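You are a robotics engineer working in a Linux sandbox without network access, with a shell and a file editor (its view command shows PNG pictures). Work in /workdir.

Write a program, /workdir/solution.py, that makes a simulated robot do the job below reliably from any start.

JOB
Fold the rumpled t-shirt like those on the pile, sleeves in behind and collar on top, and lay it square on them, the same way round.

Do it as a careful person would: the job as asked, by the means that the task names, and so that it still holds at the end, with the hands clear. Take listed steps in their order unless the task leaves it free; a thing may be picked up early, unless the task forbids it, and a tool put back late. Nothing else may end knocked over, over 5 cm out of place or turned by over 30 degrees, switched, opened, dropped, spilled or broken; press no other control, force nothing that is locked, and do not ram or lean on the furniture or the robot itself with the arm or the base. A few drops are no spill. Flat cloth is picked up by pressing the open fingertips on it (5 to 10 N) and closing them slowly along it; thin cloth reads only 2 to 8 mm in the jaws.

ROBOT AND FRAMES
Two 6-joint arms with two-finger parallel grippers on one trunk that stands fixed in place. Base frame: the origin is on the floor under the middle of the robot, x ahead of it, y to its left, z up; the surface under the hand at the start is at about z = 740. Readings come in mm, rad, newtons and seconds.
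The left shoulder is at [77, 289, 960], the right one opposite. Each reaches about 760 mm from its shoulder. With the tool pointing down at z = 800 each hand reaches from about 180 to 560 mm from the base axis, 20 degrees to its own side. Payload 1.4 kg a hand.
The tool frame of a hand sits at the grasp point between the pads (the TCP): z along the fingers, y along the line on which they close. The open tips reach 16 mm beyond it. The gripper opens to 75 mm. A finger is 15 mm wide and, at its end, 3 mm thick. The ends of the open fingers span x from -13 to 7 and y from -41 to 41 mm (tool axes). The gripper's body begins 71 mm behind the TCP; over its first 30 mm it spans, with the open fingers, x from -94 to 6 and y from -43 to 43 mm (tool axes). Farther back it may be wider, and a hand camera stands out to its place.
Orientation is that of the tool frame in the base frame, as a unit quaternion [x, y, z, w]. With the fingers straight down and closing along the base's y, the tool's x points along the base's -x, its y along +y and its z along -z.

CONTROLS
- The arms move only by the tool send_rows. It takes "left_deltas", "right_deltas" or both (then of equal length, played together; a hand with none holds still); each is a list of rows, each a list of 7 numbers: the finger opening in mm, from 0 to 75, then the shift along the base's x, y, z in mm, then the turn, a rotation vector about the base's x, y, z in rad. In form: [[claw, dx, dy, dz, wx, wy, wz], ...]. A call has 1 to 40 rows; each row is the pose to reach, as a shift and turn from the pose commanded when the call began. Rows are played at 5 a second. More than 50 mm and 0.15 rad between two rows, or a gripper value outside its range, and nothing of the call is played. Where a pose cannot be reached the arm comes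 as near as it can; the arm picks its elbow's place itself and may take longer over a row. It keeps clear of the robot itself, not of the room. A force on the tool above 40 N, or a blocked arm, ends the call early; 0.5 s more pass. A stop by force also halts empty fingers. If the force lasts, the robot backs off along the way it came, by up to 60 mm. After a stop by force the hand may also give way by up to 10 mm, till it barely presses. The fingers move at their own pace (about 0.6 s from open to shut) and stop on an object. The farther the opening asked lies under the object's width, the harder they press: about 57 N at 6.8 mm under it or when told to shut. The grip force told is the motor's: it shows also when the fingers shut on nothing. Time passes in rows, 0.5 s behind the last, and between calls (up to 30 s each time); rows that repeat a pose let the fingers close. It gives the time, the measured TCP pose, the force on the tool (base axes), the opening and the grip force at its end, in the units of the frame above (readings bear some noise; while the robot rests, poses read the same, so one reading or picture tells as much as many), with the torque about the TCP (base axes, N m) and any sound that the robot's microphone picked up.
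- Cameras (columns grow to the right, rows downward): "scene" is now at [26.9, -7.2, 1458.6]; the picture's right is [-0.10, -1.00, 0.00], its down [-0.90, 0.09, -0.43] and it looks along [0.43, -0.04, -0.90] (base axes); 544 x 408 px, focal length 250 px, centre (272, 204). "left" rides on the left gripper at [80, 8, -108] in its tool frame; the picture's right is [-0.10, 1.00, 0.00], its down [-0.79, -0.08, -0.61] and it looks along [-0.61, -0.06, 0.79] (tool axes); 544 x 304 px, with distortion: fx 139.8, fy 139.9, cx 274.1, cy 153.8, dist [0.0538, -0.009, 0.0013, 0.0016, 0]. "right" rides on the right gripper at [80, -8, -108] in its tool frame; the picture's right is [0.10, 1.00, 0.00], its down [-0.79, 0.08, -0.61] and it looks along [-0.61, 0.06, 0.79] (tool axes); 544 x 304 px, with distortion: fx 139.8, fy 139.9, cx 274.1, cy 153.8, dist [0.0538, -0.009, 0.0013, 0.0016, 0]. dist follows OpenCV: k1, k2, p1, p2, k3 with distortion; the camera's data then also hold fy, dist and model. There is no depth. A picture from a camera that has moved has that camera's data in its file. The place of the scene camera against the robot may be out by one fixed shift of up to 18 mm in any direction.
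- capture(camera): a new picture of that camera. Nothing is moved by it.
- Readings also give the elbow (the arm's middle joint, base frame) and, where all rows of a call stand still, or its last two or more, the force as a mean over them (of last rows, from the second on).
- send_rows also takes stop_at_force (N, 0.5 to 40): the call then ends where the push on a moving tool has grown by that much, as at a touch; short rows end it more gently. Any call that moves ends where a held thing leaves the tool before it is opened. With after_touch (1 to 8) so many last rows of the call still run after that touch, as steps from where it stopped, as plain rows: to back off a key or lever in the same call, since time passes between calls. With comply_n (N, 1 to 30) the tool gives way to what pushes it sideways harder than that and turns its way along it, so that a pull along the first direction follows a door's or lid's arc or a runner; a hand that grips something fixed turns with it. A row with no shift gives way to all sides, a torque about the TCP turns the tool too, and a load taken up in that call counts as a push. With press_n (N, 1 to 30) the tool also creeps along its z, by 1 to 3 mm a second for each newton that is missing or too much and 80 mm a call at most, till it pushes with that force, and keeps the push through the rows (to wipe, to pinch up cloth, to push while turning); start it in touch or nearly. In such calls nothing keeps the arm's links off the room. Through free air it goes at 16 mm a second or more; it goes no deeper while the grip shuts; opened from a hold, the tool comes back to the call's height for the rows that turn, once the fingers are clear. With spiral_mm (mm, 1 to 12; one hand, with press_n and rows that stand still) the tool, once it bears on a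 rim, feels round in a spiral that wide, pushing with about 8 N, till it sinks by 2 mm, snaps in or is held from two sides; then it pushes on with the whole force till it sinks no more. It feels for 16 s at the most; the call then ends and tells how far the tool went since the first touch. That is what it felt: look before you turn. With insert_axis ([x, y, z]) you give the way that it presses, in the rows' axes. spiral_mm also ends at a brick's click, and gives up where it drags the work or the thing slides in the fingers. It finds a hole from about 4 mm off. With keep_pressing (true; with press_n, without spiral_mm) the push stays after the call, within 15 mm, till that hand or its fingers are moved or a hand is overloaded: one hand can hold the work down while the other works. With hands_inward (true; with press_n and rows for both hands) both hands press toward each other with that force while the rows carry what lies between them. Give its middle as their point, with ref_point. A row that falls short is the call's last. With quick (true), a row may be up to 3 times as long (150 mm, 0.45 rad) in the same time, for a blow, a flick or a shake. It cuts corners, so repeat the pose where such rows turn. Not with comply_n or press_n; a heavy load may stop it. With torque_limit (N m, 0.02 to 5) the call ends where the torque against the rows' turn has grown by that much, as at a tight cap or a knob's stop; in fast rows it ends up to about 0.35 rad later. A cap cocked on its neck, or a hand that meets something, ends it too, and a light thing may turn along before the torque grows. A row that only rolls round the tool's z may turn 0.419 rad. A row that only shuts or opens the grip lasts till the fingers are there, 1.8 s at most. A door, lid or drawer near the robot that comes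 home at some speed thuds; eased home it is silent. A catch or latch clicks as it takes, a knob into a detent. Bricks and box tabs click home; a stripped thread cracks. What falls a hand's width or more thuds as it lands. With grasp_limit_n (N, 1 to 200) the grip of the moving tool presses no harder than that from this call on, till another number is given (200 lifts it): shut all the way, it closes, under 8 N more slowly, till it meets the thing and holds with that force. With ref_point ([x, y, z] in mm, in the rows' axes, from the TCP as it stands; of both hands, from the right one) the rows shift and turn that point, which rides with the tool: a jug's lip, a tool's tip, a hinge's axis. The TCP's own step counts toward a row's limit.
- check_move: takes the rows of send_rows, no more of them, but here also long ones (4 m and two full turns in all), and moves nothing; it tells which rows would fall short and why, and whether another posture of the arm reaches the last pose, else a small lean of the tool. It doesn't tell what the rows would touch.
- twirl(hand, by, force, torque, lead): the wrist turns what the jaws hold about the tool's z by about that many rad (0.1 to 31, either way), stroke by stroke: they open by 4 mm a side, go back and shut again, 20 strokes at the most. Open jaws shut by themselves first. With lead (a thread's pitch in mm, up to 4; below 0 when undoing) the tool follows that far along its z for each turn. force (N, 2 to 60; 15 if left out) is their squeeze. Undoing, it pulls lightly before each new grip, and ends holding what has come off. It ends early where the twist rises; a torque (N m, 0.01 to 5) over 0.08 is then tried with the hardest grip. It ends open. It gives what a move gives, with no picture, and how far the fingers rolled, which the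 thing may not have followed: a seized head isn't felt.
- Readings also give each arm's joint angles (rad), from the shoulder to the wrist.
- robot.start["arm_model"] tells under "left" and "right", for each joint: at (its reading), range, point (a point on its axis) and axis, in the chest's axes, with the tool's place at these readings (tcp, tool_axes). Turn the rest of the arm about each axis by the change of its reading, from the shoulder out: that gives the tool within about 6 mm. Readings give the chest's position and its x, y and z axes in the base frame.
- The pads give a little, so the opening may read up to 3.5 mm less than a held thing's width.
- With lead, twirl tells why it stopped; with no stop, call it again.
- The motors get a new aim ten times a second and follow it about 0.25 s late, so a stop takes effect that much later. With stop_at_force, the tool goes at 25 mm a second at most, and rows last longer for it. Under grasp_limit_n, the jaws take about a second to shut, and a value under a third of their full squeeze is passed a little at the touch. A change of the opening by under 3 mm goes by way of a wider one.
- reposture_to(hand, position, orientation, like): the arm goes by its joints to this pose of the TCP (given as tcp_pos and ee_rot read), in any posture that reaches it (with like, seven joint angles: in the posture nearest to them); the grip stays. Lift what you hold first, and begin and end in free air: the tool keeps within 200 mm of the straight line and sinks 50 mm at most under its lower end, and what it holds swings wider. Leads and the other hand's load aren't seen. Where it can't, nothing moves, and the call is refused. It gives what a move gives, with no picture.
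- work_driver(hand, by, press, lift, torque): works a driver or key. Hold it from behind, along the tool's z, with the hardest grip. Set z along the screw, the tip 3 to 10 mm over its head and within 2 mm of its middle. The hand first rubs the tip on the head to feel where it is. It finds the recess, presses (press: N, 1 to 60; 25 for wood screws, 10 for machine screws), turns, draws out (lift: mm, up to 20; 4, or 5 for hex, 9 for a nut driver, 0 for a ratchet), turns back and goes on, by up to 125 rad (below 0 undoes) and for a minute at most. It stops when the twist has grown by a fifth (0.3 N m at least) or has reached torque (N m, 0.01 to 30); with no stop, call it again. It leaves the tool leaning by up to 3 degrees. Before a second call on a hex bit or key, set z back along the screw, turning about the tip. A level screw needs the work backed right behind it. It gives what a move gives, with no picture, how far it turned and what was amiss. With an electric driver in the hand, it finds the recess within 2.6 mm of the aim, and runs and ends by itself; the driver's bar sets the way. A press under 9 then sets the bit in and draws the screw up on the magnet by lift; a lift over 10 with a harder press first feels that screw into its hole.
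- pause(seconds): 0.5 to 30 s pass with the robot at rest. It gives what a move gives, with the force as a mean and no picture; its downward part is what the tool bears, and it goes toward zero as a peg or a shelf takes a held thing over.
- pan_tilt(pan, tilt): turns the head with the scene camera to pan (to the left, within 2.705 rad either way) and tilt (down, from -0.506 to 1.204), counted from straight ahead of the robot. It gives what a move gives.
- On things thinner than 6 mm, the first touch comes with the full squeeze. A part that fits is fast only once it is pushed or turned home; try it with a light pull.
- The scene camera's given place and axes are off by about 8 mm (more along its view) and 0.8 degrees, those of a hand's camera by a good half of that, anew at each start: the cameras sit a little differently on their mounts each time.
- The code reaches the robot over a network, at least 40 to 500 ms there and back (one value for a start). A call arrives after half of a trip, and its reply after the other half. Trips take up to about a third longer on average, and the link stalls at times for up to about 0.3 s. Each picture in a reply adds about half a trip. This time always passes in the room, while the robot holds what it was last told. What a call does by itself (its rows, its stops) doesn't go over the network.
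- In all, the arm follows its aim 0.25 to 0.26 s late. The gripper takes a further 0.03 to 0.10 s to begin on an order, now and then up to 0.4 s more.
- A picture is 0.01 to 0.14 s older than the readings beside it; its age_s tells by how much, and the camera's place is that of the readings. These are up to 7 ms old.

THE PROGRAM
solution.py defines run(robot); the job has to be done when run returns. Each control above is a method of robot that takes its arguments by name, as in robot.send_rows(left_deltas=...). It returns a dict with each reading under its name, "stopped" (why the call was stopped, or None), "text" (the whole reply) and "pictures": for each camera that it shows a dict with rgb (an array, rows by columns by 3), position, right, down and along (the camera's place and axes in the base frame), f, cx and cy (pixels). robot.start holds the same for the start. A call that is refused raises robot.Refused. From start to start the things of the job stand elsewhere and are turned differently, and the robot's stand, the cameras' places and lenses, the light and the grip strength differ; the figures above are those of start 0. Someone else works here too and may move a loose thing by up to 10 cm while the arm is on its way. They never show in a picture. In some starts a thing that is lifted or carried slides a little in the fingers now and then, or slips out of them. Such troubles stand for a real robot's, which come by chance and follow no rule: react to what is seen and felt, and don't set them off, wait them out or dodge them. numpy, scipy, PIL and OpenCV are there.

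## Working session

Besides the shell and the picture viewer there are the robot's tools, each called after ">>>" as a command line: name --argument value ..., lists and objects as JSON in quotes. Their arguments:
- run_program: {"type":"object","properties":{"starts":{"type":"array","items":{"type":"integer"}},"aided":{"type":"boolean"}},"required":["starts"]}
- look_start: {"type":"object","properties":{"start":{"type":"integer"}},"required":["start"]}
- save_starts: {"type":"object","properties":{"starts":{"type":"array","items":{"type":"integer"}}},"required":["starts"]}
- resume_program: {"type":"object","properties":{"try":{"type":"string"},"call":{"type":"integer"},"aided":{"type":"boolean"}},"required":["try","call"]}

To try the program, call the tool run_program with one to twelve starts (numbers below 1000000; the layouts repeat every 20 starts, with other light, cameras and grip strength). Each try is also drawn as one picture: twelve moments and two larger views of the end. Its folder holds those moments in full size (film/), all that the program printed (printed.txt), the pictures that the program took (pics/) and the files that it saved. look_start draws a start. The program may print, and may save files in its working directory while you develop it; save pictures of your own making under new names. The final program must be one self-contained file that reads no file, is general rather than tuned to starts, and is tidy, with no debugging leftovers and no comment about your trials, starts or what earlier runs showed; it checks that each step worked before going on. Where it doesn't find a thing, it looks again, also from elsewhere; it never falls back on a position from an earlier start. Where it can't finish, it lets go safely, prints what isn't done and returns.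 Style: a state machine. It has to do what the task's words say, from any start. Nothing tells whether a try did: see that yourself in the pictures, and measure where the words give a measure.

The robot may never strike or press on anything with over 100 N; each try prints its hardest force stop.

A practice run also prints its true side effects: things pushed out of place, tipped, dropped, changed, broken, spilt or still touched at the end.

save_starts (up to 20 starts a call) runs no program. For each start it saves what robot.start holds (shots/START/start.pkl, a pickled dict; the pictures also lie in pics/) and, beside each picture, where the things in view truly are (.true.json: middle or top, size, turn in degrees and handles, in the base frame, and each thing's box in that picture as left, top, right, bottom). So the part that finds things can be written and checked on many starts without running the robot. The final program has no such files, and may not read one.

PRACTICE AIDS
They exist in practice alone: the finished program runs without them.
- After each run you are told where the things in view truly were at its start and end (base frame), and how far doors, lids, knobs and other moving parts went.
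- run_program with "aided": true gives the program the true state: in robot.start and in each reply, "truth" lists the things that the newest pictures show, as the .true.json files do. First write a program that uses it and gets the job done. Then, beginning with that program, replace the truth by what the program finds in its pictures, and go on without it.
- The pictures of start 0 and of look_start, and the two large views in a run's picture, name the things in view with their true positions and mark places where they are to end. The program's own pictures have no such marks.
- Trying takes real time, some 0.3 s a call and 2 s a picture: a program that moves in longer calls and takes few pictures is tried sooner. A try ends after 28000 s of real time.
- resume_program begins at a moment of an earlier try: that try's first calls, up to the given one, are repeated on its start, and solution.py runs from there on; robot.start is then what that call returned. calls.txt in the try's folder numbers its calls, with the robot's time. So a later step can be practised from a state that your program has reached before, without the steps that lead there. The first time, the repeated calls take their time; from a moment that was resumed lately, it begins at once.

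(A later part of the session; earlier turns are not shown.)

>>> run_program --starts '[76,77,78,79,80,81,82,83,84,85,86,87]' --aided true

```text
start 76: the program ran to its end; ended at 72 s after 28 calls; force stops 0; side effects: work shirt is still touched; picture: runs/031_start76/film.png
truly, at the start (base frame, mm): blue t-shirt middle [448.0, 31.0, 753.0], its own corners (two of the hem, then the upper outer ends) [[671.0, 158.0, 742.0], [631.0, -278.0, 742.0], [286.0, -59.0, 741.0], [339.0, -54.0, 751.0]], the middle of its top edge [329.0, 192.0, 747.0], 46% lying open
truly, at the end (base frame, mm): blue t-shirt middle [533.0, -9.0, 751.0], its own corners (two of the hem, then the upper outer ends) [[265.0, 225.0, 750.0], [265.0, -226.0, 751.0], [716.0, -253.0, 744.0], [674.0, 244.0, 741.0]], the middle of its top edge [579.0, -36.0, 742.0], 60% lying open; folded blue t-shirt middle [455.0, -525.0, 769.0], turned -94.0 degrees; folded blue t-shirt middle [460.0, -538.0, 749.0], turned -96.0 degrees

start 77: the program ran to its end; ended at 90 s after 31 calls; force stops 0; side effects: work shirt is still touched; picture: runs/031_start77/film.png
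truly, at the start (base frame, mm): blue t-shirt middle [453.0, 25.0, 753.0], its own corners (two of the hem, then the upper outer ends) [[698.0, 103.0, 742.0], [569.0, -316.0, 742.0], [277.0, -30.0, 741.0], [329.0, -37.0, 751.0]], the middle of its top edge [370.0, 207.0, 747.0], 46% lying open
truly, at the end (base frame, mm): blue t-shirt middle [548.0, -25.0, 751.0], its own corners (two of the hem, then the upper outer ends) [[274.0, 214.0, 755.0], [274.0, -217.0, 756.0], [657.0, -209.0, 741.0], [658.0, 236.0, 741.0]], the middle of its top edge [652.0, -66.0, 742.0], 64% lying open; folded blue t-shirt middle [422.0, -514.0, 769.0], turned -89.0 degrees; folded blue t-shirt middle [428.0, -522.0, 749.0], turned -92.0 degrees

start 78: the program ran to its end; ended at 74 s after 29 calls; force stops 0; side effects: work shirt is still touched; picture: runs/031_start78/film.png
truly, at the start (base frame, mm): blue t-shirt middle [441.0, 12.0, 753.0], its own corners (two of the hem, then the upper outer ends) [[676.0, 114.0, 742.0], [590.0, -316.0, 742.0], [271.0, -61.0, 741.0], [323.0, -62.0, 751.0]], the middle of its top edge [340.0, 184.0, 747.0], 46% lying open
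truly, at the end (base frame, mm): blue t-shirt middle [548.0, -5.0, 750.0], its own corners (two of the hem, then the upper outer ends) [[269.0, 222.0, 742.0], [284.0, -224.0, 749.0], [769.0, -208.0, 748.0], [636.0, 216.0, 741.0]], the middle of its top edge [617.0, -38.0, 742.0], 63% lying open; folded blue t-shirt middle [501.0, -540.0, 769.0], turned -83.0 degrees; folded blue t-shirt middle [506.0, -540.0, 749.0], turned -85.0 degrees

start 79: the program ran to its end; ended at 86 s after 28 calls; force stops 0; side effects: work shirt is still touched; picture: runs/031_start79/film.png
truly, at the start (base frame, mm): blue t-shirt middle [400.0, 9.0, 753.0], its own corners (two of the hem, then the upper outer ends) [[633.0, 116.0, 742.0], [556.0, -315.0, 742.0], [231.0, -67.0, 741.0], [284.0, -66.0, 751.0]], the middle of its top edge [295.0, 180.0, 747.0], 46% lying open
truly, at the end (base frame, mm): blue t-shirt middle [559.0, 2.0, 749.0], its own corners (two of the hem, then the upper outer ends) [[272.0, 229.0, 747.0], [285.0, -228.0, 750.0], [758.0, -227.0, 754.0], [703.0, 255.0, 741.0]], the middle of its top edge [643.0, -13.0, 742.0], 65% lying open; folded blue t-shirt middle [409.0, -546.0, 769.0], turned -85.0 degrees; folded blue t-shirt middle [414.0, -549.0, 749.0], turned -88.0 degrees

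start 80: the program ran to its end; ended at 106 s after 31 calls; force stops 0; side effects: work shirt is still touched; picture: runs/031_start80/film.png
truly, at the start (base frame, mm): blue t-shirt middle [454.0, 0.0, 753.0], its own corners (two of the hem, then the upper outer ends) [[685.0, 111.0, 742.0], [616.0, -321.0, 742.0], [287.0, -79.0, 741.0], [340.0, -78.0, 751.0]], the middle of its top edge [347.0, 169.0, 747.0], 46% lying open
truly, at the end (base frame, mm): blue t-shirt middle [545.0, 5.0, 750.0], its own corners (two of the hem, then the upper outer ends) [[274.0, 221.0, 761.0], [279.0, -225.0, 752.0], [751.0, -210.0, 741.0], [702.0, 182.0, 745.0]], the middle of its top edge [625.0, 35.0, 742.0], 60% lying open; folded blue t-shirt middle [506.0, -534.0, 769.0], turned -92.0 degrees; folded blue t-shirt middle [511.0, -545.0, 749.0], turned -95.0 degrees

start 81: the program ran to its end; ended at 79 s after 29 calls; force stops 0; side effects: work shirt is still touched; picture: runs/031_start81/film.png
truly, at the start (base frame, mm): blue t-shirt middle [454.0, 5.0, 753.0], its own corners (two of the hem, then the upper outer ends) [[681.0, 125.0, 742.0], [627.0, -310.0, 742.0], [290.0, -80.0, 741.0], [342.0, -77.0, 751.0]], the middle of its top edge [340.0, 170.0, 747.0], 46% lying open
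truly, at the end (base frame, mm): blue t-shirt middle [545.0, 1.0, 748.0], its own corners (two of the hem, then the upper outer ends) [[267.0, 234.0, 747.0], [274.0, -222.0, 746.0], [734.0, -238.0, 746.0], [693.0, 210.0, 748.0]], the middle of its top edge [627.0, 13.0, 742.0], 64% lying open; folded blue t-shirt middle [446.0, -553.0, 769.0], turned -94.0 degrees; folded blue t-shirt middle [451.0, -566.0, 749.0], turned -96.0 degrees

start 82: the program ran to its end; ended at 85 s after 29 calls; force stops 0; side effects: work shirt is still touched; picture: runs/031_start82/film.png
truly, at the start (base frame, mm): blue t-shirt middle [424.0, 10.0, 753.0], its own corners (two of the hem, then the upper outer ends) [[649.0, 134.0, 742.0], [603.0, -302.0, 742.0], [262.0, -78.0, 741.0], [314.0, -74.0, 751.0]], the middle of its top edge [308.0, 173.0, 747.0], 46% lying open
truly, at the end (base frame, mm): blue t-shirt middle [536.0, -23.0, 750.0], its own corners (two of the hem, then the upper outer ends) [[261.0, 221.0, 756.0], [279.0, -215.0, 750.0], [654.0, -219.0, 741.0], [660.0, 236.0, 741.0]], the middle of its top edge [671.0, -81.0, 742.0], 65% lying open; folded blue t-shirt middle [437.0, -541.0, 769.0], turned -85.0 degrees; folded blue t-shirt middle [442.0, -544.0, 749.0], turned -88.0 degrees

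start 83: the program ran to its end; ended at 81 s after 29 calls; force stops 0; side effects: work shirt is still touched; picture: runs/031_start83/film.png
truly, at the start (base frame, mm): blue t-shirt middle [385.0, 79.0, 753.0], its own corners (two of the hem, then the upper outer ends) [[630.0, 154.0, 742.0], [496.0, -263.0, 742.0], [208.0, 26.0, 741.0], [260.0, 20.0, 751.0]], the middle of its top edge [304.0, 262.0, 747.0], 46% lying open
truly, at the end (base frame, mm): blue t-shirt middle [534.0, -5.0, 752.0], its own corners (two of the hem, then the upper outer ends) [[279.0, 247.0, 746.0], [282.0, -197.0, 748.0], [639.0, -214.0, 741.0], [658.0, 239.0, 741.0]], the middle of its top edge [677.0, -58.0, 742.0], 60% lying open; folded blue t-shirt middle [393.0, -491.0, 769.0], turned -93.0 degrees; folded blue t-shirt middle [398.0, -503.0, 749.0], turned -95.0 degrees

start 84: the program ran to its end; ended at 79 s after 28 calls; force stops 0; side effects: work shirt is still touched; picture: runs/031_start84/film.png
truly, at the start (base frame, mm): blue t-shirt middle [421.0, 9.0, 753.0], its own corners (two of the hem, then the upper outer ends) [[653.0, 118.0, 742.0], [579.0, -314.0, 742.0], [253.0, -68.0, 741.0], [305.0, -68.0, 751.0]], the middle of its top edge [315.0, 179.0, 747.0], 46% lying open; folded blue t-shirt middle [512.0, -533.0, 769.0], turned -99.0 degrees; folded blue t-shirt middle [515.0, -542.0, 749.0], turned -102.0 degrees
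truly, at the end (base frame, mm): blue t-shirt middle [541.0, -20.0, 753.0], its own corners (two of the hem, then the upper outer ends) [[286.0, 227.0, 742.0], [284.0, -220.0, 748.0], [683.0, -247.0, 749.0], [691.0, 251.0, 743.0]], the middle of its top edge [659.0, -56.0, 742.0], 61% lying open; folded blue t-shirt middle [512.0, -533.0, 769.0], turned -99.0 degrees; folded blue t-shirt middle [515.0, -542.0, 749.0], turned -102.0 degrees

start 85: the program ran to its end; ended at 77 s after 28 calls; force stops 0; side effects: work shirt is still touched; picture: runs/031_start85/film.png
truly, at the start (base frame, mm): blue t-shirt middle [402.0, 6.0, 753.0], its own corners (two of the hem, then the upper outer ends) [[633.0, 118.0, 742.0], [564.0, -315.0, 742.0], [235.0, -73.0, 741.0], [288.0, -72.0, 751.0]], the middle of its top edge [294.0, 175.0, 747.0], 46% lying open
truly, at the end (base frame, mm): blue t-shirt middle [558.0, -4.0, 748.0], its own corners (two of the hem, then the upper outer ends) [[282.0, 222.0, 751.0], [289.0, -212.0, 759.0], [768.0, -227.0, 768.0], [703.0, 244.0, 741.0]], the middle of its top edge [658.0, -13.0, 742.0], 67% lying open; folded blue t-shirt middle [463.0, -537.0, 769.0], turned -76.0 degrees; folded blue t-shirt middle [468.0, -541.0, 749.0], turned -78.0 degrees

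start 86: the program ran to its end; ended at 90 s after 32 calls; force stops 0; side effects: work shirt is still touched; picture: runs/031_start86/film.png
truly, at the start (base frame, mm): blue t-shirt middle [374.0, 7.0, 753.0], its own corners (two of the hem, then the upper outer ends) [[605.0, 119.0, 742.0], [537.0, -314.0, 742.0], [207.0, -73.0, 741.0], [260.0, -71.0, 751.0]], the middle of its top edge [266.0, 175.0, 747.0], 46% lying open; folded blue t-shirt middle [422.0, -524.0, 769.0], turned -87.0 degrees; folded blue t-shirt middle [427.0, -530.0, 749.0], turned -90.0 degrees
truly, at the end (base frame, mm): blue t-shirt middle [549.0, 20.0, 748.0], its own corners (two of the hem, then the upper outer ends) [[293.0, 236.0, 741.0], [285.0, -225.0, 751.0], [772.0, -220.0, 754.0], [698.0, 229.0, 741.0]], the middle of its top edge [664.0, 34.0, 742.0], 67% lying open; folded blue t-shirt middle [422.0, -524.0, 769.0], turned -87.0 degrees; folded blue t-shirt middle [427.0, -530.0, 749.0], turned -90.0 degrees

start 87: the program ran to its end; ended at 90 s after 29 calls; force stops 0; side effects: work shirt is still touched; picture: runs/031_start87/film.png
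truly, at the start (base frame, mm): blue t-shirt middle [475.0, 52.0, 753.0], its own corners (two of the hem, then the upper outer ends) [[710.0, 153.0, 742.0], [624.0, -276.0, 742.0], [305.0, -21.0, 741.0], [357.0, -22.0, 751.0]], the middle of its top edge [374.0, 224.0, 747.0], 45% lying open
truly, at the end (base frame, mm): blue t-shirt middle [526.0, 5.0, 752.0], its own corners (two of the hem, then the upper outer ends) [[259.0, 239.0, 743.0], [268.0, -217.0, 753.0], [686.0, -228.0, 741.0], [646.0, 298.0, 741.0]], the middle of its top edge [639.0, -23.0, 742.0], 61% lying open; folded blue t-shirt middle [488.0, -488.0, 769.0], turned -97.0 degrees; folded blue t-shirt middle [491.0, -500.0, 749.0], turned -100.0 degrees
```

```bash
cd /workdir && ls dev && wc -l dev/*.py && cat dev/mk.sh && cat dev/e.py && ls runs | tail -15
```

```text
arms.py
dbg.py
e.py
e007.py
e014.py
e015.py
e017.py
ed.py
hands.py
job.py
job018.py
job019.py
job020.py
job022.py
job024.py
job025.py
job026.py
job030.py
kin.py
last.py
lay.py
lib.py
lib0.py
mk.sh
mock.py
ops.py
ops014.py
ops017.py
shapes.py
shapes017.py
shapes018.py
sheet.py
sight.py
sight017.py
stage.py
sum.sh
t_9.py
t_b.py
t_col.py
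t_fing.py
t_heap.py
t_hem.py
t_l.py
t_pile.py
t_pr.py
t_reg.py
t_side.py
t_taut.py
t_w.py
vis.py
   261 dev/arms.py
    51 dev/dbg.py
     7 dev/e.py
    31 dev/e007.py
    30 dev/e014.py
    42 dev/e015.py
    51 dev/e017.py
     4 dev/ed.py
     9 dev/hands.py
   365 dev/job.py
   345 dev/job018.py
   327 dev/job019.py
   334 dev/job020.py
   342 dev/job022.py
   344 dev/job024.py
   355 dev/job025.py
   344 dev/job026.py
   349 dev/job030.py
    23 dev/kin.py
    14 dev/last.py
    19 dev/lay.py
    12 dev/lib.py
   140 dev/lib0.py
    38 dev/mock.py
    95 dev/ops.py
    90 dev/ops014.py
    95 dev/ops017.py
   327 dev/shapes.py
   117 dev/shapes017.py
   296 dev/shapes018.py
    17 dev/sheet.py
   155 dev/sight.py
   118 dev/sight017.py
    15 dev/stage.py
    17 dev/t_9.py
     7 dev/t_b.py
     6 dev/t_col.py
    13 dev/t_fing.py
     7 dev/t_heap.py
    20 dev/t_hem.py
    23 dev/t_l.py
     8 dev/t_pile.py
    19 dev/t_pr.py
    20 dev/t_reg.py
    11 dev/t_side.py
    24 dev/t_taut.py
    27 dev/t_w.py
    31 dev/vis.py
  5395 total
cd /workdir; cat dev/arms.py dev/sight.py dev/shapes.py dev/dbg.py dev/e.py dev/job.py > solution.py; MOCK=1 python3 dev/mock.py "$@" > /tmp/mock.txt 2>&1; grep -E "unreach|JUMP|FAST|TIME|Error|line|FAIL|GAP|CAMLOW" /tmp/mock.txt | awk '!s[$0]++' | head -40; date
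V = {}
def variant(robot):
    rng = np.random.default_rng(int(np.asarray(robot.start['pictures']['scene']['rgb']).sum()))
    K = ['wide', 'narrow', 'shake', 'low', 'close', 'base']
    first = K[rng.integers(5)]
    V.update(path=0, lin=9, aside=9, taut=20, stop=1, lays=[first] + [str(k) for k in rng.permutation(K)[:3]])
    print('VAR', 0, V)
028_start65
029_start58
030_start57
031_start76
031_start77
031_start78
031_start79
031_start80
031_start81
031_start82
031_start83
031_start84
031_start85
031_start86
031_start87
```

```bash
cd /workdir && cat dev/job030.py
```

```text
# ---------------------------------------------------------------- skills

class Trouble(Exception):
    """A step did not come out as it should."""


@dataclass
class Pinch:
    spot: np.ndarray
    yaw: float
    opening: float = 60.0
    tilt: float = 0.0
    thickness: float = 1.9  # the least that the jaws must read
    inward: object = 0.0  # how much farther in to try again


class Skills:
    """Looking, pinching, carrying and pushing; places are given in the scene camera's plan view."""

    def __init__(self, robot):
        self.robot = robot
        self.arms = Arms(robot, robot.pan_tilt(pan=0.0, tilt=1.0))
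        self.arms = Bot(robot, self.arms.reading)  # DEV
        self.offsets = Offsets()
        self.mounts = {hand: np.zeros(3) for hand in HANDS}
        self.view = self.pile = self.shirt = None
        self.caught = {}  # where each hand stood when its fingers had shut on the cloth

    def move(self, *steps, **options):
        if not self.arms.move(*steps, **options):
            raise Trouble(self.arms.reading["stopped"] or "an arm fell short")

    def aim_at(self, hand, place, height):
        return at(place - self.offsets.get(hand, place), height)

    def place_of(self, hand):
        return self.arms.tip(hand)[:2] + self.offsets.get(hand, self.arms.tip(hand))

    def span(self):
        return float(np.linalg.norm(self.place_of("left") - self.place_of("right")))

    def shifted(self, hand, by, grip=None):
        return Aim(self.arms.tip(hand) + by, grip=grip, axes=self.arms.turn[hand])

    def holds(self, hand):
        return self.arms.grip[hand] == 0 and self.arms.opening(hand) > 1.3

    def carry(self, *steps, **options):
        self.move(*steps, **options)
        if not all(map(self.holds, HANDS)):
            raise Trouble("the shirt slipped from a hand")

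    def picture(self, camera="scene"):
        reply = self.robot.capture(camera=camera)
        self.arms.told(camera, reply)  # DEV
        picture = Picture(reply["pictures"][camera])
        if camera in HANDS:
            picture.place += self.arms.felt(camera)[1] @ self.mounts[camera]
        return picture

    def park(self):
        self.arms.move({h: Aim([230, 560 * SIDE[h], 1010.0], 0.3 * SIDE[h], 75) for h in HANDS}, speed=235)

    def look(self):
        """Finds the pile and the loose shirt with the arms out of the way, turning the head if need be."""
        self.park()
        for pan, tilt in ((0.0, 1.0), (-0.3, 0.95), (0.2, 1.1)):
            if pan:
                self.robot.pan_tilt(pan=pan, tilt=tilt)
            self.view = self.picture()
            if pan:
                self.robot.pan_tilt(pan=0.0, tilt=1.0)
            pile = find_pile(self.view, self.shirt)
            shirt = find_shirt(self.view, pile) if pile else None
            if shirt is not None:
                self.pile, self.shirt = pile, shirt
                print('LOOK', pile.centre, round(pile.yaw, 2), 't', self.arms.reading['time_s'])  # DEV
                return
        raise Trouble("the pile and the shirt are not both in sight")

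    def things_moved(self):
        """Whether there is cloth now where the last look showed none."""
        before = depth_in(self.view.cloth_at(4))
        fresh = self.picture().cloth_at(4) & (before < -14) & (before > -110)
        print('  moved', fresh.sum() * CELL**2)  # DEV
        return fresh.sum() * CELL**2 > 1500

    def sight_hand(self, hand, picture, tip, learn):
        """The hand's offset as its picture of the shirt tells it."""
        guess = self.offsets.get(hand, tip)
        offset, sureness, match = hand_offset(picture, tip, depth_in(filled(self.shirt)), guess)
        print('  reg', hand[0], guess, offset, round(match, 2))  # DEV
        if match < 0.75:
            return guess
        if learn:
            self.offsets.add(hand, tip, offset, sureness)
        return offset

    def pinch(self, pinches, press, learn=False, lift=35.0):
        """Pinches the shirt with both hands; False if something moved before they got there."""
        arms = self.arms
        places = {h: self.aim_at(h, p.spot, 0)[:2] for h, p in pinches.items()}

        def over(height, hands, wider=None, **step):
            return {**step, **{h: Aim(at(places[h], height),
                                      axes=level_axes(h, at(places[h], 10), pinches[h].yaw, pinches[h].tilt),
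                                      grip=None if wider is None else min(75.0, pinches[h].opening + wider)) for h in hands}}

        self.move(over(130, HANDS, 0), over(55, HANDS), speed=235)
        if self.things_moved():
            self.move(over(130, HANDS))
            self.look()
            return False
        for hand in HANDS:
            tip = arms.felt_tip(hand)
            offset = self.sight_hand(hand, self.picture(hand), tip, learn)
            creep = 8 * arms.turn[hand][:2, 2]  # leaning fingers go on this far as they press
            places[hand] = pinches[hand].spot - offset - (tip - arms.tip(hand))[:2] - creep
        empty = HANDS
        for attempt in range(3):
            arms.move(over(40, empty, 12 * attempt), over(15, empty), speed=80)
            arms.show('press', empty)  # DEV
            self.shut_on_cloth(empty, press + 4 * attempt)
            arms.show('closed', empty)  # DEV
            for hand in empty:
                self.caught[hand] = self.place_of(hand)
            self.move(over(lift, HANDS), speed=90)
            arms.show('up', empty)  # DEV
            empty = [hand for hand in HANDS if arms.opening(hand) < pinches[hand].thickness]
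            if not empty:
                return True
            arms.move(over(22, HANDS), over(22, empty, 12), speed=120)
            for hand in empty:
                places[hand] = places[hand] + pinches[hand].inward
        raise Trouble("the fingers caught no cloth")

    def shut_on_cloth(self, hands, press):
        shut = {hand: Aim(grip=0) for hand in hands}
        if not self.arms.move({"rows": 10, **{hand: Aim() for hand in hands}}, {"rows": 8, **shut},
                              press_n=press, insert_axis=[0, 0, -1]):
            self.move(shut)
        for hand in hands:
            self.arms.adopt(hand)

    def let_go(self, sweep=(0, 0)):
        """Opens the fingers just off the cloth and draws them out of it."""
        self.arms.move({h: Aim(grip=24) for h in HANDS},
                       {"speed": 120, **{h: self.shifted(h, [*sweep, 12]) for h in HANDS}},
                       {h: self.shifted(h, [*sweep, 65], 60) for h in HANDS})

    def push_pile(self, stroke):
        """Slides the pile with the straight edge of the right hand's shut fingers, just clear of the table."""
        def step(share, gap, height, speed=110.0):
            place, facing = stroke.finger(self.pile, share, gap)
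            tip = self.aim_at("right", place, height)
            return {"speed": speed, "right": Aim(tip, within_roll("right", tip, facing), 4)}

        print('STROKE', stroke.side, int(stroke.ahead), round(stroke.slant, 2), int(stroke.way), '->', stroke.pile_after(self.pile).centre, round(stroke.pile_after(self.pile).yaw, 2))  # DEV
        height = 19 if stroke.side > 0 else 14  # an arm that draws in sags more
        self.arms.move(step(0, 45, 150, 235), step(0, 45, 55, 200), step(0, 40, height, 70))
        self.arms.show('push0', ['right'])  # DEV
        self.arms.move(*[step(share, -4 if stroke.side > 0 else -10, height) for share in np.linspace(0, 1, 7)])
        self.arms.show('push1', ['right'])  # DEV
        back = 30 * toward(stroke.finger(self.pile, 1, 0)[1])
        back[0] = max(back[0], 240 - self.arms.tip("right")[0])
        self.arms.move({"right": Aim(self.arms.tip("right") + [*back, 10])})
        self.arms.move({"right": Aim(self.arms.tip("right") + [10, 0, 140])})
        self.pile = stroke.pile_after(self.pile)


# ---------------------------------------------------------------- the job

HALVED_YAW = -1.32  # the shirt folded once lies with its collar to the right, where both hands reach its near side
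WORK_Y, WORK_YAW = -338.0, -1.0  # both hands reach over the pile when it stands so
FOLD_LINE = 139.0  # from the shirt's middle to where its sides are folded in


class Job(Skills):
    """Each state is a method that does one step, checks it and gives the next state."""

    def __init__(self, robot):
        super().__init__(robot)
        self.home = None

    def survey(self):
        self.look()
        for hand in HANDS:
            self.mounts[hand] = mount_error(Picture(self.robot.capture(camera=hand)["pictures"][hand]), hand, *self.arms.felt(hand))
        print('mounts', self.mounts)  # DEV
        if self.robot.start['time_s'] > 5: return self.halve  # DEV
        return self.spread

    def spread(self):
        """Lifts the shirt by the corners of its hem and draws it out flat toward the robot."""
        spots = hem_spots(self.shirt)
        if spots is None:
            raise Trouble("the hem's corners do not show")
        if not self.pinch({h: Pinch(p, bearing(h, p), inward=10 * unit(self.shirt.mean(axis=0) - p)) for h, p in spots.items()}, 7, learn=True):
            return self.spread
        middle = max(0.0, self.pile.corners()[:, 1].max() + 330)

        def both(x, height, span=420.0, **step):
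            tips = within_reach({h: at([x, middle + SIDE[h] * span / 2], height) for h in HANDS})
            return {**step, **{h: Aim(tips[h], 0.0) for h in HANDS}}

        self.carry(both(560, 250, 400), both(540, 500), both(560, 725), both(630, 720, speed=150))
        self.carry(both(710, 630), both(760, 530), both(780, 475), both(690, 440), both(500, 300), both(370, 140),
                   both(300, 45), both(285, 22, speed=120), speed=210)
        self.let_go()
        sights = {h: (self.picture(h), self.arms.felt_tip(h)) for h in HANDS}
        self.arms.move({h: self.shifted(h, [10, 0, 70]) for h in HANDS})
        self.look()
        for hand, sight in sights.items():
            self.sight_hand(hand, *sight, learn=True)
        return self.halve

    def halve(self):
        """Lifts the shirt by both seams and lays it down folded once, the hem's half underneath."""
        spots = waist_spots(self.view, self.shirt)
        if spots is None:
            raise Trouble("the shirt does not lie spread")
        if not self.pinch({"left": Pinch(spots["left"], 0.0), "right": Pinch(spots["right"], 0.3)}, 7):
            return self.halve
        middle, span = (self.arms.tip("left") + self.arms.tip("right"))[:2] / 2, np.linalg.norm(self.caught['left'] - self.caught['right']) + V['taut']
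        end = Box(np.array([255.0, 266.0]), HALVED_YAW - 0.08, 0, 0)

        def both(centre, yaw, height, tilt=0.0, **step):
            left, right = within_reach({h: at(centre + SIDE[h] * span / 2 * across(toward(yaw)), height) for h in HANDS}).values()
            roll = max(yaw + 0.3, bearing("right", right) - 1.6)
            return {**step, "left": Aim(left, yaw),
                    "right": Aim(right, axes=tool_axes(roll, tilt, 1.75)) if tilt else Aim(right, roll)}

        def laying(rest, height, tilt=0.0, **step):
            yaw = end.yaw + 0.05 + 0.1 * rest / 480
            right = end.point(rest, -50 * max(0.0, rest / 250 - 1) ** 2)
            return both(right + span / 2 * across(toward(yaw)), yaw, height, tilt, **step)

        self.carry(both(middle, 0.0, 430), laying(350, 470), laying(480, 440, speed=150), {"rows": 2}, speed=200)
        self.arms.show('hang')  # DEV
        print('hang span', span)  # DEV
        self.carry(laying(460, 385), laying(395, 300), laying(285, 260, 0.3), laying(165, 180, 0.45), laying(68, 97, 0.6),
                   laying(20, 50, 0.65), laying(0, 22, 0.65, speed=100))
        self.let_go()
        self.arms.move({"left": self.shifted("left", [10, 0, 65]), "right": self.shifted("right", [20, -110, 20])})
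        self.move({"right": Aim([300, -100, 950], -0.3)})
        self.look()
        if V.get('stop'): find_halved(self.view, self.shirt, HALVED_YAW); return None  # DEV
        return self.fetch_pile

    def fetch_pile(self):
        """Slides and turns the pile to where both hands reach over it."""
        self.home = self.home or self.pile
        goal = replace(self.home, centre=np.array([np.clip(self.home.centre[0] + 30, 490, 540), WORK_Y]), yaw=WORK_YAW)
        for _ in range(5):
            if np.all(np.abs([*(self.pile.centre - goal.centre), wrap(self.pile.yaw - goal.yaw)]) < [45, 36, 0.17]):
                return self.take_up
            self.push_pile(plan_stroke(self.pile, goal))
            self.look()
        raise Trouble("the pile does not come within reach")

    def take_up(self):
        """Pinches both layers on the line where the near side folds in, at the fold and at the shoulder."""
        self.halved = find_halved(self.view, self.shirt, HALVED_YAW)
        if self.halved is None:
            raise Trouble("the shirt does not lie folded once")
        fold, aside = self.halved.fold, 0.65 * np.clip(self.halved.collar[1], -25, 22) - V['aside']
        pinches = {"left": Pinch(fold.point(26, V['lin'] - FOLD_LINE), fold.yaw, 66, 0.55),
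                   "right": Pinch(fold.point(280, aside - FOLD_LINE), fold.yaw, 75, 0.08, 3.9, -14 * toward(fold.yaw))}
        if not self.pinch(pinches, 11, lift=70):
            return self.fetch_pile
        return self.lay_on_pile

    def lay_on_pile(self):
        """Trails the far side out over the pile and comes back over it, so that both sides end up behind."""
        span, away = self.span() + 8, across(toward(HALVED_YAW))
        self.carry(*[{h: Aim(at(self.arms.tip(h)[:2] + out * away, height)) for h in HANDS} for out, height in ((60, 250), (100, 480))])
        print_ahead = self.halved.collar[0] - self.halved.chest
        shift, beyond = np.array([-121 - 0.35 * print_ahead, 16.0]), np.full(2, 4.0)

        def both(out, height, skew=0.0, **step):
            low = height < 100
            places = {"left": self.pile.point(shift[0], out - FOLD_LINE + skew - 3),
                      "right": self.pile.point(shift[0] + span, out - FOLD_LINE - skew + 12)}
            left, right = within_reach({h: self.aim_at(h, places[h], PILE_HEIGHT + height - 3 * (h == "right")) for h in HANDS}).values()
            yaw = self.pile.yaw
            return {**step, "left": Aim(left, axes=leaning_axes("left", left, yaw, yaw + 0.15, 0.8)) if low else Aim(left, yaw),
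                    "right": Aim(right, axes=leaning_axes("right", right, yaw, yaw + 1.4, 1.05 if low else 0.6))}

        self.carry(both(60, 510), {"rows": 2}, speed=170)
        for attempt in range(3):
            self.arms.show('hang')  # DEV
            high, skew = 232 + np.clip(2.2 * beyond.mean() - shift[1], -70, 70), np.clip(beyond[0] - beyond[1], -30, 30)
            self.carry(*([both(60, 450), both(170, 350, skew / 2)] if V['path'] else [both(110, 440), both(260, 100 + high, skew / 2)]), both(365, high, skew), speed=200)
            self.carry(both(232, 232), both(10 + shift[1], 40, speed=170), both(shift[1], 26, speed=100), speed=200)
            self.arms.show('laid')  # DEV
            packet = find_packet(self.picture(), self.pile)
            print('PACKET', packet, 'with', shift, beyond)  # DEV
            off = 0.0 if packet.shift is None else packet.shift[0] - 13
            if attempt == 2 or (np.abs(packet.far + 1).max() < 13 and packet.beyond.max() < 15 and abs(off) < 8):
                break
            beyond -= 0.7 * np.clip(packet.far + 1, -35, 35)
            shift += [-np.clip(off, -35, 35), 0.7 * np.clip(packet.beyond[3] - 5, 0, 20)]
            self.carry(both(60, 200), both(100, 400), both(60, 510), {"rows": 2})
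        out = -across(toward(self.pile.yaw))
        sweep = {h: out * np.clip((self.arms.tip(h)[0] - 278) / -out[0], 0, 40) for h in HANDS}
        self.arms.move({h: Aim(grip=24) for h in HANDS},
                       {"speed": 100, **{h: self.shifted(h, [*sweep[h], 14]) for h in HANDS}},
                       {h: self.shifted(h, [*sweep[h], 65], 60) for h in HANDS})
        self.picture('left'); self.picture('right')  # DEV
        self.arms.move({h: self.shifted(h, [20, 10, 70]) for h in HANDS}, {"left": Aim([330, 0, 980], -0.5)})
        return self.inspect

    def inspect(self):
        self.park()
        self.view = self.picture()
        packet = find_packet(self.view, self.pile)
        print('FINAL', packet)  # DEV
        return self.return_pile

    def return_pile(self):
        """Slides the pile back to where it stood."""
        stack = find_stack(self.view, self.pile)
        middle, twist = stack.local(self.pile.centre), self.pile.yaw - stack.yaw
        for _ in range(5):
            if np.linalg.norm(self.pile.centre - self.home.centre) < 35 and abs(wrap(self.pile.yaw - self.home.yaw)) < 0.3:
                return None
            self.push_pile(plan_stroke(self.pile, self.home))
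            self.park()
            stack = find_stack(self.picture(), self.pile)
            if stack is None:
                raise Trouble("the pile is not in sight")
            self.pile = replace(self.pile, centre=stack.point(*middle), yaw=stack.yaw + twist)
            print('STACK', self.pile.centre, round(self.pile.yaw, 2), int(stack.length), int(stack.width), 'home', self.home.centre, round(self.home.yaw, 2))  # DEV
        return None


def run(robot):
    variant(robot)  # DEV
    job = Job(robot)
    state = job.survey
    while state:
        try:
            state = state()
        except Trouble as trouble:
            print("FAIL", state.__name__, trouble)
            job.picture()  # DEV
            return
```

```bash
cd /workdir && cat dev/arms.py dev/dbg.py
```

```text
import math
import re
from dataclasses import dataclass, replace
from itertools import product

import cv2
import numpy as np
from scipy.ndimage import gaussian_filter1d, map_coordinates, maximum_filter1d
from scipy.optimize import least_squares
from scipy.spatial.transform import Rotation

HANDS = ("left", "right")
SIDE = {"left": 1.0, "right": -1.0}
TABLE_Z = 740.0

# ---------------------------------------------------------------- arms

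SHOULDER_Z = 960.0
UPPER_ARM, FOREARM, FOREARM_BEND = 264.0, 252.24, 0.2402
ARM_LENGTH = 775.0
TIP = np.array([-3.0, 0.0, 16.0])  # middle of the fingertips in the tool frame
JOINT_RANGE = np.array([[-2.58, 3.02], [-1.535, 2.059], [0.40, 3.054],
                        [-1.535, 1.535], [0.035, 3.106], [-2.059, 2.059]])


def unit(v):
    v = np.asarray(v, float)
    return v / max(np.linalg.norm(v), 1e-9)


def heading(v):
    return math.atan2(v[1], v[0])


def toward(angle):
    return np.array([math.cos(angle), math.sin(angle)])


def wrap(angle):
    return (angle + math.pi) % (2 * math.pi) - math.pi


def at(xy, height):
    """The point at this height over the table."""
    return np.array([xy[0], xy[1], TABLE_Z + height])


def spin(vector):
    return cv2.Rodrigues(np.asarray(vector, float))[0]


def spin_of(matrix):
    return Rotation.from_matrix(matrix).as_rotvec()


def arm_foot(hand):
    return np.array([60.0, 300.0 * SIDE[hand]])


def bearing(hand, point):
    return heading(np.asarray(point[:2]) - arm_foot(hand))


def tool_axes(yaw, tilt=0.0, lean=0.0):
    """Fingers down and turned by yaw, their tips then raised by tilt toward the heading lean."""
    c, s = math.cos(yaw), math.sin(yaw)
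    upright = np.array([[-c, -s, 0], [-s, c, 0], [0, 0, -1.0]])
    return spin([tilt * math.sin(lean), -tilt * math.cos(lean), 0]) @ upright


def yaw_of(axes):
    tilt, lean = math.acos(np.clip(-axes[2, 2], -1, 1)), heading(axes[:, 2])
    return heading(-spin([-tilt * math.sin(lean), tilt * math.cos(lean), 0]) @ axes[:, 0])


def joint_angles(hand, tip, axes):
    """Inverse kinematics; out of reach, the elbow's angle runs on under its range."""
    x, z = axes[:, 0], axes[:, 2]
    wrist = tip - 182.3 * z - 41.0 * x - [*arm_foot(hand), SHOULDER_Z]
    swing = heading(wrist)
    out = np.array([math.cos(swing), math.sin(swing), 0])
    pitch = math.atan2(-z[2], z @ out)
    r = wrist @ out - 20 - 74 * math.cos(pitch)
    h = wrist[2] + 74 * math.sin(pitch)
    beyond = max(0.0, math.hypot(r, h) - (UPPER_ARM + FOREARM - 0.01))
    d = max(math.hypot(r, h) - beyond, 20.0)
    shoulder = math.pi / 2 - math.atan2(h, r) - math.acos((UPPER_ARM**2 + d * d - FOREARM**2) / (2 * UPPER_ARM * d))
    elbow = FOREARM_BEND + math.acos((d * d - UPPER_ARM**2 - FOREARM**2) / (2 * UPPER_ARM * FOREARM))
    unrolled = -math.sin(pitch) * out - [0, 0, math.cos(pitch)]
    roll = math.atan2(-unrolled @ axes[:, 1], unrolled @ x)
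    aside = math.asin(np.clip(z[1] * out[0] - z[0] * out[1], -1, 1))
    return np.array([-SIDE[hand] * swing, shoulder, elbow - beyond / 100, pitch - shoulder - elbow + math.pi / 2,
                     math.pi / 2 + SIDE[hand] * aside, -SIDE[hand] * roll])


def slack(hand, tip, axes):
    """How far the arm is from the ends of its joints, the roll aside; under 0 it cannot take the pose."""
    q = joint_angles(hand, tip, axes)
    room = np.minimum(q - JOINT_RANGE[:, 0], JOINT_RANGE[:, 1] - q)
    return min(room[0], room[1], room[2] / 3, room[3], room[4])


def least_tilt(hand, tip, axes_for, tilts, wanted=0.15):
    """The first of the tilts that leaves the wanted slack, else the one that leaves most."""
    rooms = []
    for i, tilt in enumerate(tilts):
        rooms.append(slack(hand, tip, axes_for(tilt)))
        if rooms[-1] >= wanted:
            return tilt if i == 0 else float(np.interp(wanted, rooms[-2:], tilts[i - 1:i + 1]))
    return tilts[int(np.argmax(rooms))]


def within_roll(hand, tip, yaw):
    """The nearest yaw that the wrist can roll to."""
    return bearing(hand, tip) + float(np.clip(wrap(yaw - bearing(hand, tip)), -1.85, 1.85))


def easy_axes(hand, tip, yaw):
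    """The tool as upright as the arm comfortably allows, leaning in the plane of the arm."""
    yaw = within_roll(hand, tip, yaw)
    radius = np.linalg.norm(tip[:2] - arm_foot(hand))
    lean = bearing(hand, tip)
    for _ in range(3):
        lean = bearing(hand, tip) + math.asin(41.0 * math.sin(yaw - lean) / max(radius, 60.0))
    least = min(np.interp(tip[2], [950, 1100, 1300, 1410, 1540], [0, 0.6, 1.5, 2.0, 2.3]), (radius - 100) / 110)
    tilts = -np.arange(0, 0.5, 0.08) if radius < 300 and tip[2] < 900 else np.arange(least, least + 1.6, 0.08)
    return tool_axes(yaw, least_tilt(hand, tip, lambda t: tool_axes(yaw, t, lean), tilts), lean)


def leaning_axes(hand, tip, yaw, lean, least=0.0):
    """The tool leaning as nearly toward the heading lean as the arm allows."""
    for share in np.linspace(1, 0.2, 5):
        way = bearing(hand, tip) + share * wrap(lean - bearing(hand, tip))
        axes = tool_axes(yaw, least_tilt(hand, tip, lambda t: tool_axes(yaw, t, way), np.arange(least, 1.7, 0.08)), way)
        if slack(hand, tip, axes) > 0.1 and abs(joint_angles(hand, tip, axes)[5]) < 1.9:
            return axes
    return easy_axes(hand, tip, yaw)


def level_axes(hand, tip, yaw, least=0.0):
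    """The tool as upright as the arm allows with both fingertips at one height."""
    yaw = within_roll(hand, tip, yaw)
    way = 1.0 if math.cos(yaw - bearing(hand, tip)) >= 0 else -1.0
    tilt = least_tilt(hand, tip, lambda t: tool_axes(yaw, t, yaw), way * np.arange(least, 0.81, 0.08))
    return tool_axes(yaw, tilt, yaw)


def within_reach(tips):
    """Both hands' raised fingertips, drawn toward the robot together as far as the arms' length asks."""
    beyond = max(np.linalg.norm(tips[h] - [*arm_foot(h), SHOULDER_Z]) for h in HANDS) - ARM_LENGTH
    return within_reach({h: tips[h] - [beyond + 1, 0, 0] for h in HANDS}) if beyond > 0 and tips["left"][0] > 250 else tips


@dataclass
class Aim:
    """Where a hand is to go; what is None stays as it is."""
    tip: object = None
    yaw: float = None
    grip: float = None
    axes: object = None


class Arms:
    """Moves both hands by their fingertips and keeps track of what was commanded."""

    def __init__(self, robot, reading):
        self.robot, self.reading = robot, reading
        self.tcp, self.turn, self.grip = {}, {}, {}
        for hand in HANDS:
            self.adopt(hand)
            self.grip[hand] = 0.0 if self.opening(hand) < 12 else min(75.0, self.opening(hand))

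    def felt(self, hand):
        return np.array(self.reading[hand + "_tcp_pos"]), Rotation.from_quat(self.reading[hand + "_ee_rot"]).as_matrix()

    def adopt(self, hand):
        self.tcp[hand], self.turn[hand] = self.felt(hand)

    def tip(self, hand):
        return self.tcp[hand] + self.turn[hand] @ TIP

    def felt_tip(self, hand):
        tcp, axes = self.felt(hand)
        return tcp + axes @ TIP

    def opening(self, hand):
        return self.reading[hand + "_opening"]

    @staticmethod
    def leg(hand, start, aim):
        """The way from a (tip, axes, grip) to an aim, as a function of the share gone."""
        tip0, axes0, grip0 = start
        grip1 = grip0 if aim.grip is None else aim.grip
        if aim.tip is None and aim.yaw is None and aim.axes is None:
            return lambda t: (tip0, axes0, grip0 + t * (grip1 - grip0))
        tip1 = tip0 if aim.tip is None else np.asarray(aim.tip, float)
        yaw0 = yaw_of(axes0)
        yaw1 = yaw_of(aim.axes) if aim.axes is not None else yaw0 if aim.yaw is None else aim.yaw
        yaw0, yaw1 = (bearing(hand, p) + wrap(y - bearing(hand, p)) for p, y in ((tip0, yaw0), (tip1, yaw1)))
        off0 = spin_of(axes0 @ easy_axes(hand, tip0, yaw0).T)
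        off1 = np.zeros(3) if aim.axes is None else spin_of(aim.axes @ easy_axes(hand, tip1, yaw1).T)

        def pose(t):
            tip = tip0 + t * (tip1 - tip0)
            easy, off = easy_axes(hand, tip, yaw0 + t * (yaw1 - yaw0)), off0 + t * (off1 - off0)
            share = least_tilt(hand, tip, lambda k: spin(k * off) @ easy, np.linspace(1, 0, 6), wanted=0.03)
            return tip, spin(share * off) @ easy, grip0 + t * (grip1 - grip0)

        return pose

    def plan(self, steps, speed):
        """Rows that lead through the steps, evenly paced and within the limits of a row."""
        hands = [h for h in HANDS if any(h in step for step in steps)]
        rows = [{h: (self.tip(h), self.turn[h], self.grip[h]) for h in hands}]
        shares = np.linspace(0, 1, 13)
        for step in steps:
            legs = {h: self.leg(h, rows[-1][h], step.get(h, Aim())) for h in hands}
            cost = np.full(len(shares) - 1, step.get("rows", 1) / (len(shares) - 1))
            for hand, leg in legs.items():
                poses = [leg(t) for t in shares]
                joints = np.array([joint_angles(hand, *pose[:2]) for pose in poses])
                for i, (a, b) in enumerate(zip(poses, poses[1:])):
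                    cost[i] = max(cost[i], np.linalg.norm(b[0] - a[0]) / (0.2 * step.get("speed", speed)),
                                  np.linalg.norm(spin_of(b[1] @ a[1].T)) / 0.135,
                                  np.abs(joints[i + 1] - joints[i]).max() / 0.3)
            total = np.concatenate([[0], np.cumsum(cost)])
            for t in np.interp(np.linspace(0, total[-1], math.ceil(total[-1] - 1e-6) + 1)[1:], total, shares):
                rows += self.split(rows[-1], {h: leg(t) for h, leg in legs.items()})
        return rows[1:]

    @staticmethod
    def split(a, b):
        """Row b, led up to by more rows if it lies too far from row a."""
        turns = {h: spin_of(b[h][1] @ a[h][1].T) for h in a}
        n = max(math.ceil(max(np.linalg.norm(turns[h]) / 0.148, np.linalg.norm(b[h][0] - a[h][0]) / 47, 1)) for h in a)
        return [{h: (a[h][0] + k / n * (b[h][0] - a[h][0]), spin(k / n * turns[h]) @ a[h][1], b[h][2]) for h in a}
                for k in range(1, n + 1)]

    def send(self, rows, **options):
        deltas = {h + "_deltas": [[float(v) for v in (grip, *(tip - axes @ TIP - self.tcp[h]),
                                                      *spin_of(axes @ self.turn[h].T))]
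                                  for tip, axes, grip in (row[h] for row in rows)] for h in rows[0]}
        try:
            self.reading = self.robot.send_rows(**deltas, **options)
        except self.robot.Refused as refusal:
            self.reading = {**self.robot.pause(seconds=0.5), "stopped": f"the move was refused: {refusal}"}
        short = dict(re.findall(r"(left|right) hand out of reach.*?row (\d+)", self.reading["text"]))
        played = min([len(rows), *map(int, short.values())])  # a row that falls short is the call's last
        for hand, (tip, axes, grip) in rows[played - 1].items():
            self.tcp[hand], self.turn[hand] = tip - axes @ TIP, axes
            if self.reading["stopped"] or np.linalg.norm(self.felt_tip(hand) - tip) > (12 if hand in short else 90):
                self.adopt(hand)
            if not self.reading["stopped"]:
                self.grip[hand] = grip
        return not self.reading["stopped"] and all(np.linalg.norm(self.tip(h) - rows[-1][h][0]) < 30 for h in rows[-1])

    def move(self, *steps, speed=220.0, **options):
        """Goes through the steps, each a dict of an Aim per hand and maybe its own "speed" or least "rows"."""
        rows = self.plan(steps, speed)
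        return all(self.send(rows[k:k + 40], **options) for k in range(0, len(rows), 40))

import time
T0 = time.time()
np.set_printoptions(precision=1, suppress=True, linewidth=200)
SIG = np.array([[317.2, 103.4, 963.5, 307.9, -128.8, 987.9], [304.5, 138.2, 997.9, 311.2, -127.4, 963.7], [319.5, 98.1, 963.7, 300.6, -145.6, 1005.0], [307.1, 130.4, 963.4, 317.5, -104.7, 963.4], [257.9, 93.8, 1014.8, 300.7, -145.7, 985.7], [320.5, 101.1, 963.2, 343.8, -194.7, 963.2], [262.8, 78.8, 1001.2, 350.6, -182.3, 963.4], [255.1, 97.1, 1017.7, 314.6, -115.6, 963.0], [302.7, 144.1, 963.1, 257.3, -94.1, 1018.6], [306.3, 133.7, 963.1, 266.2, -59.6, 963.3], [283.3, 177.3, 998.0, 272.1, -25.4, 963.6], [256.2, 94.2, 1009.5, 339.1, -203.3, 963.1], [353.1, 179.0, 963.4, 319.6, -100.5, 963.4], [310.6, 122.2, 998.7, 249.1, -111.6, 1025.0], [324.3, 87.0, 963.3, 302.3, -141.6, 963.5], [272.0, 40.4, 963.1, 293.7, -265.2, 1009.1], [317.0, 107.1, 985.0, 292.1, -161.6, 985.8], [316.4, 114.2, 962.8, 314.2, -116.4, 963.3], [321.1, 95.9, 963.2, 300.9, -145.5, 1003.3], [315.4, 110.0, 963.4, 312.1, -120.2, 963.4]])
def layout(robot): return int(np.argmin(np.linalg.norm(SIG - (robot.start['left_tcp_pos'] + robot.start['right_tcp_pos']), axis=1)))
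import builtins, os
def print(*a):
    if os.environ.get('MOCK'): builtins.print(*a)
    else:
        with open('log.txt', 'a') as f: builtins.print(*a, file=f)


def balls(hand, tip, axes):
    q=joint_angles(hand,tip,axes);out=np.array([*toward(-SIDE[hand]*q[0]),0]);up=np.array([0,0,1.])
    sh=np.array([*arm_foot(hand),SHOULDER_Z])+20*out;el=sh+UPPER_ARM*(math.sin(q[1])*out+math.cos(q[1])*up)
    pitch=q[3]+q[1]+q[2]-math.pi/2;w=tip-182.3*axes[:,2]-41*axes[:,0];pj=w-74*(math.cos(pitch)*out-math.sin(pitch)*up)
    T=lambda *v:tip+axes@(np.array(v,float)-TIP)
    return np.array([sh,(sh+el)/2,el,(el+pj)/2,(el+3*pj)/4,pj,w,T(-44,0,-125),T(-44,0,-85),T(90,0,-112),T(-15,0,-35)])
RAD=np.array([65,55,70,55,55,60,65,55,62,38,40.])
class Bot(Arms):
    def show(s, tag='', hands=HANDS):
        for h in hands:
            print(tag, h[0], np.int_(s.tip(h)), 'err', np.int_(s.felt_tip(h) - s.tip(h)), 'F', np.int_(s.reading[h + '_ft_force']), 'open', s.reading[h + '_opening'], s.reading[h + '_gripper_force'])
    def send(s, rows, **kw):
        for h in rows[0]:
            last = joint_angles(h, s.tip(h), s.turn[h])
            for r in rows:
                q = joint_angles(h, *r[h][:2]); m = slack(h, *r[h][:2])
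                if m < 0: print('  unreachable', h, r[h][0], round(m, 2), np.degrees(q))
                elif np.abs(q - last).max() > 0.36: print('  JUMP', h, r[h][0], np.degrees(q - last))
                last = q
        if len(rows[0]) == 2:
            G = np.array([np.linalg.norm(balls('left', *r['left'][:2])[:, None] - balls('right', *r['right'][:2]), axis=2) - RAD[:, None] - RAD for r in rows])
            i = np.unravel_index(G.argmin(), G.shape)
            if G.min() < 25: print('  GAP', int(G.min()), np.array(i), rows[i[0]]['left'][0], rows[i[0]]['right'][0])
        for h in rows[0]:
            low = min(balls(h, *r[h][:2])[9, 2] for r in rows) - 30
            if low < 785: print('  CAMLOW', h, int(low), rows[-1][h][0])
        ok = super().send(rows, **kw)
        extra = [l for l in s.reading['text'].split('\n') if not l.startswith(('time_s', 'left_', 'right_', 'chest', 'head', 'left joints', 'right joints', 'stops so far'))]
        if extra: print('  NOTE', extra)
        if not ok: print('  NOTE', s.reading['stopped']); s.show('stop')
        return ok
    def told(s, cam, r):
        s.truth = next((t for t in r.get('truth', []) if 'neck' in t), None)
        if cam == 'scene' and not s.truth: print('  pic')
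        for t in r.get('truth', []):
            if 'neck' in t and cam == 'scene': print('  truth', np.int_(t['own_corners']).tolist(), 'neck', np.int_(t['neck']).tolist(), 'top', t['top_z'], 'corners', np.int_(t['corners']).tolist(), 'centre', t['centre'])
        P = sorted([t for t in r.get('truth', []) if 'neck' not in t], key=lambda t: -t['centre'][2])
        if P: print('  PILE', [(np.int_(t['centre']).tolist(), t['yaw'] + 90) for t in P])
V = {}
```

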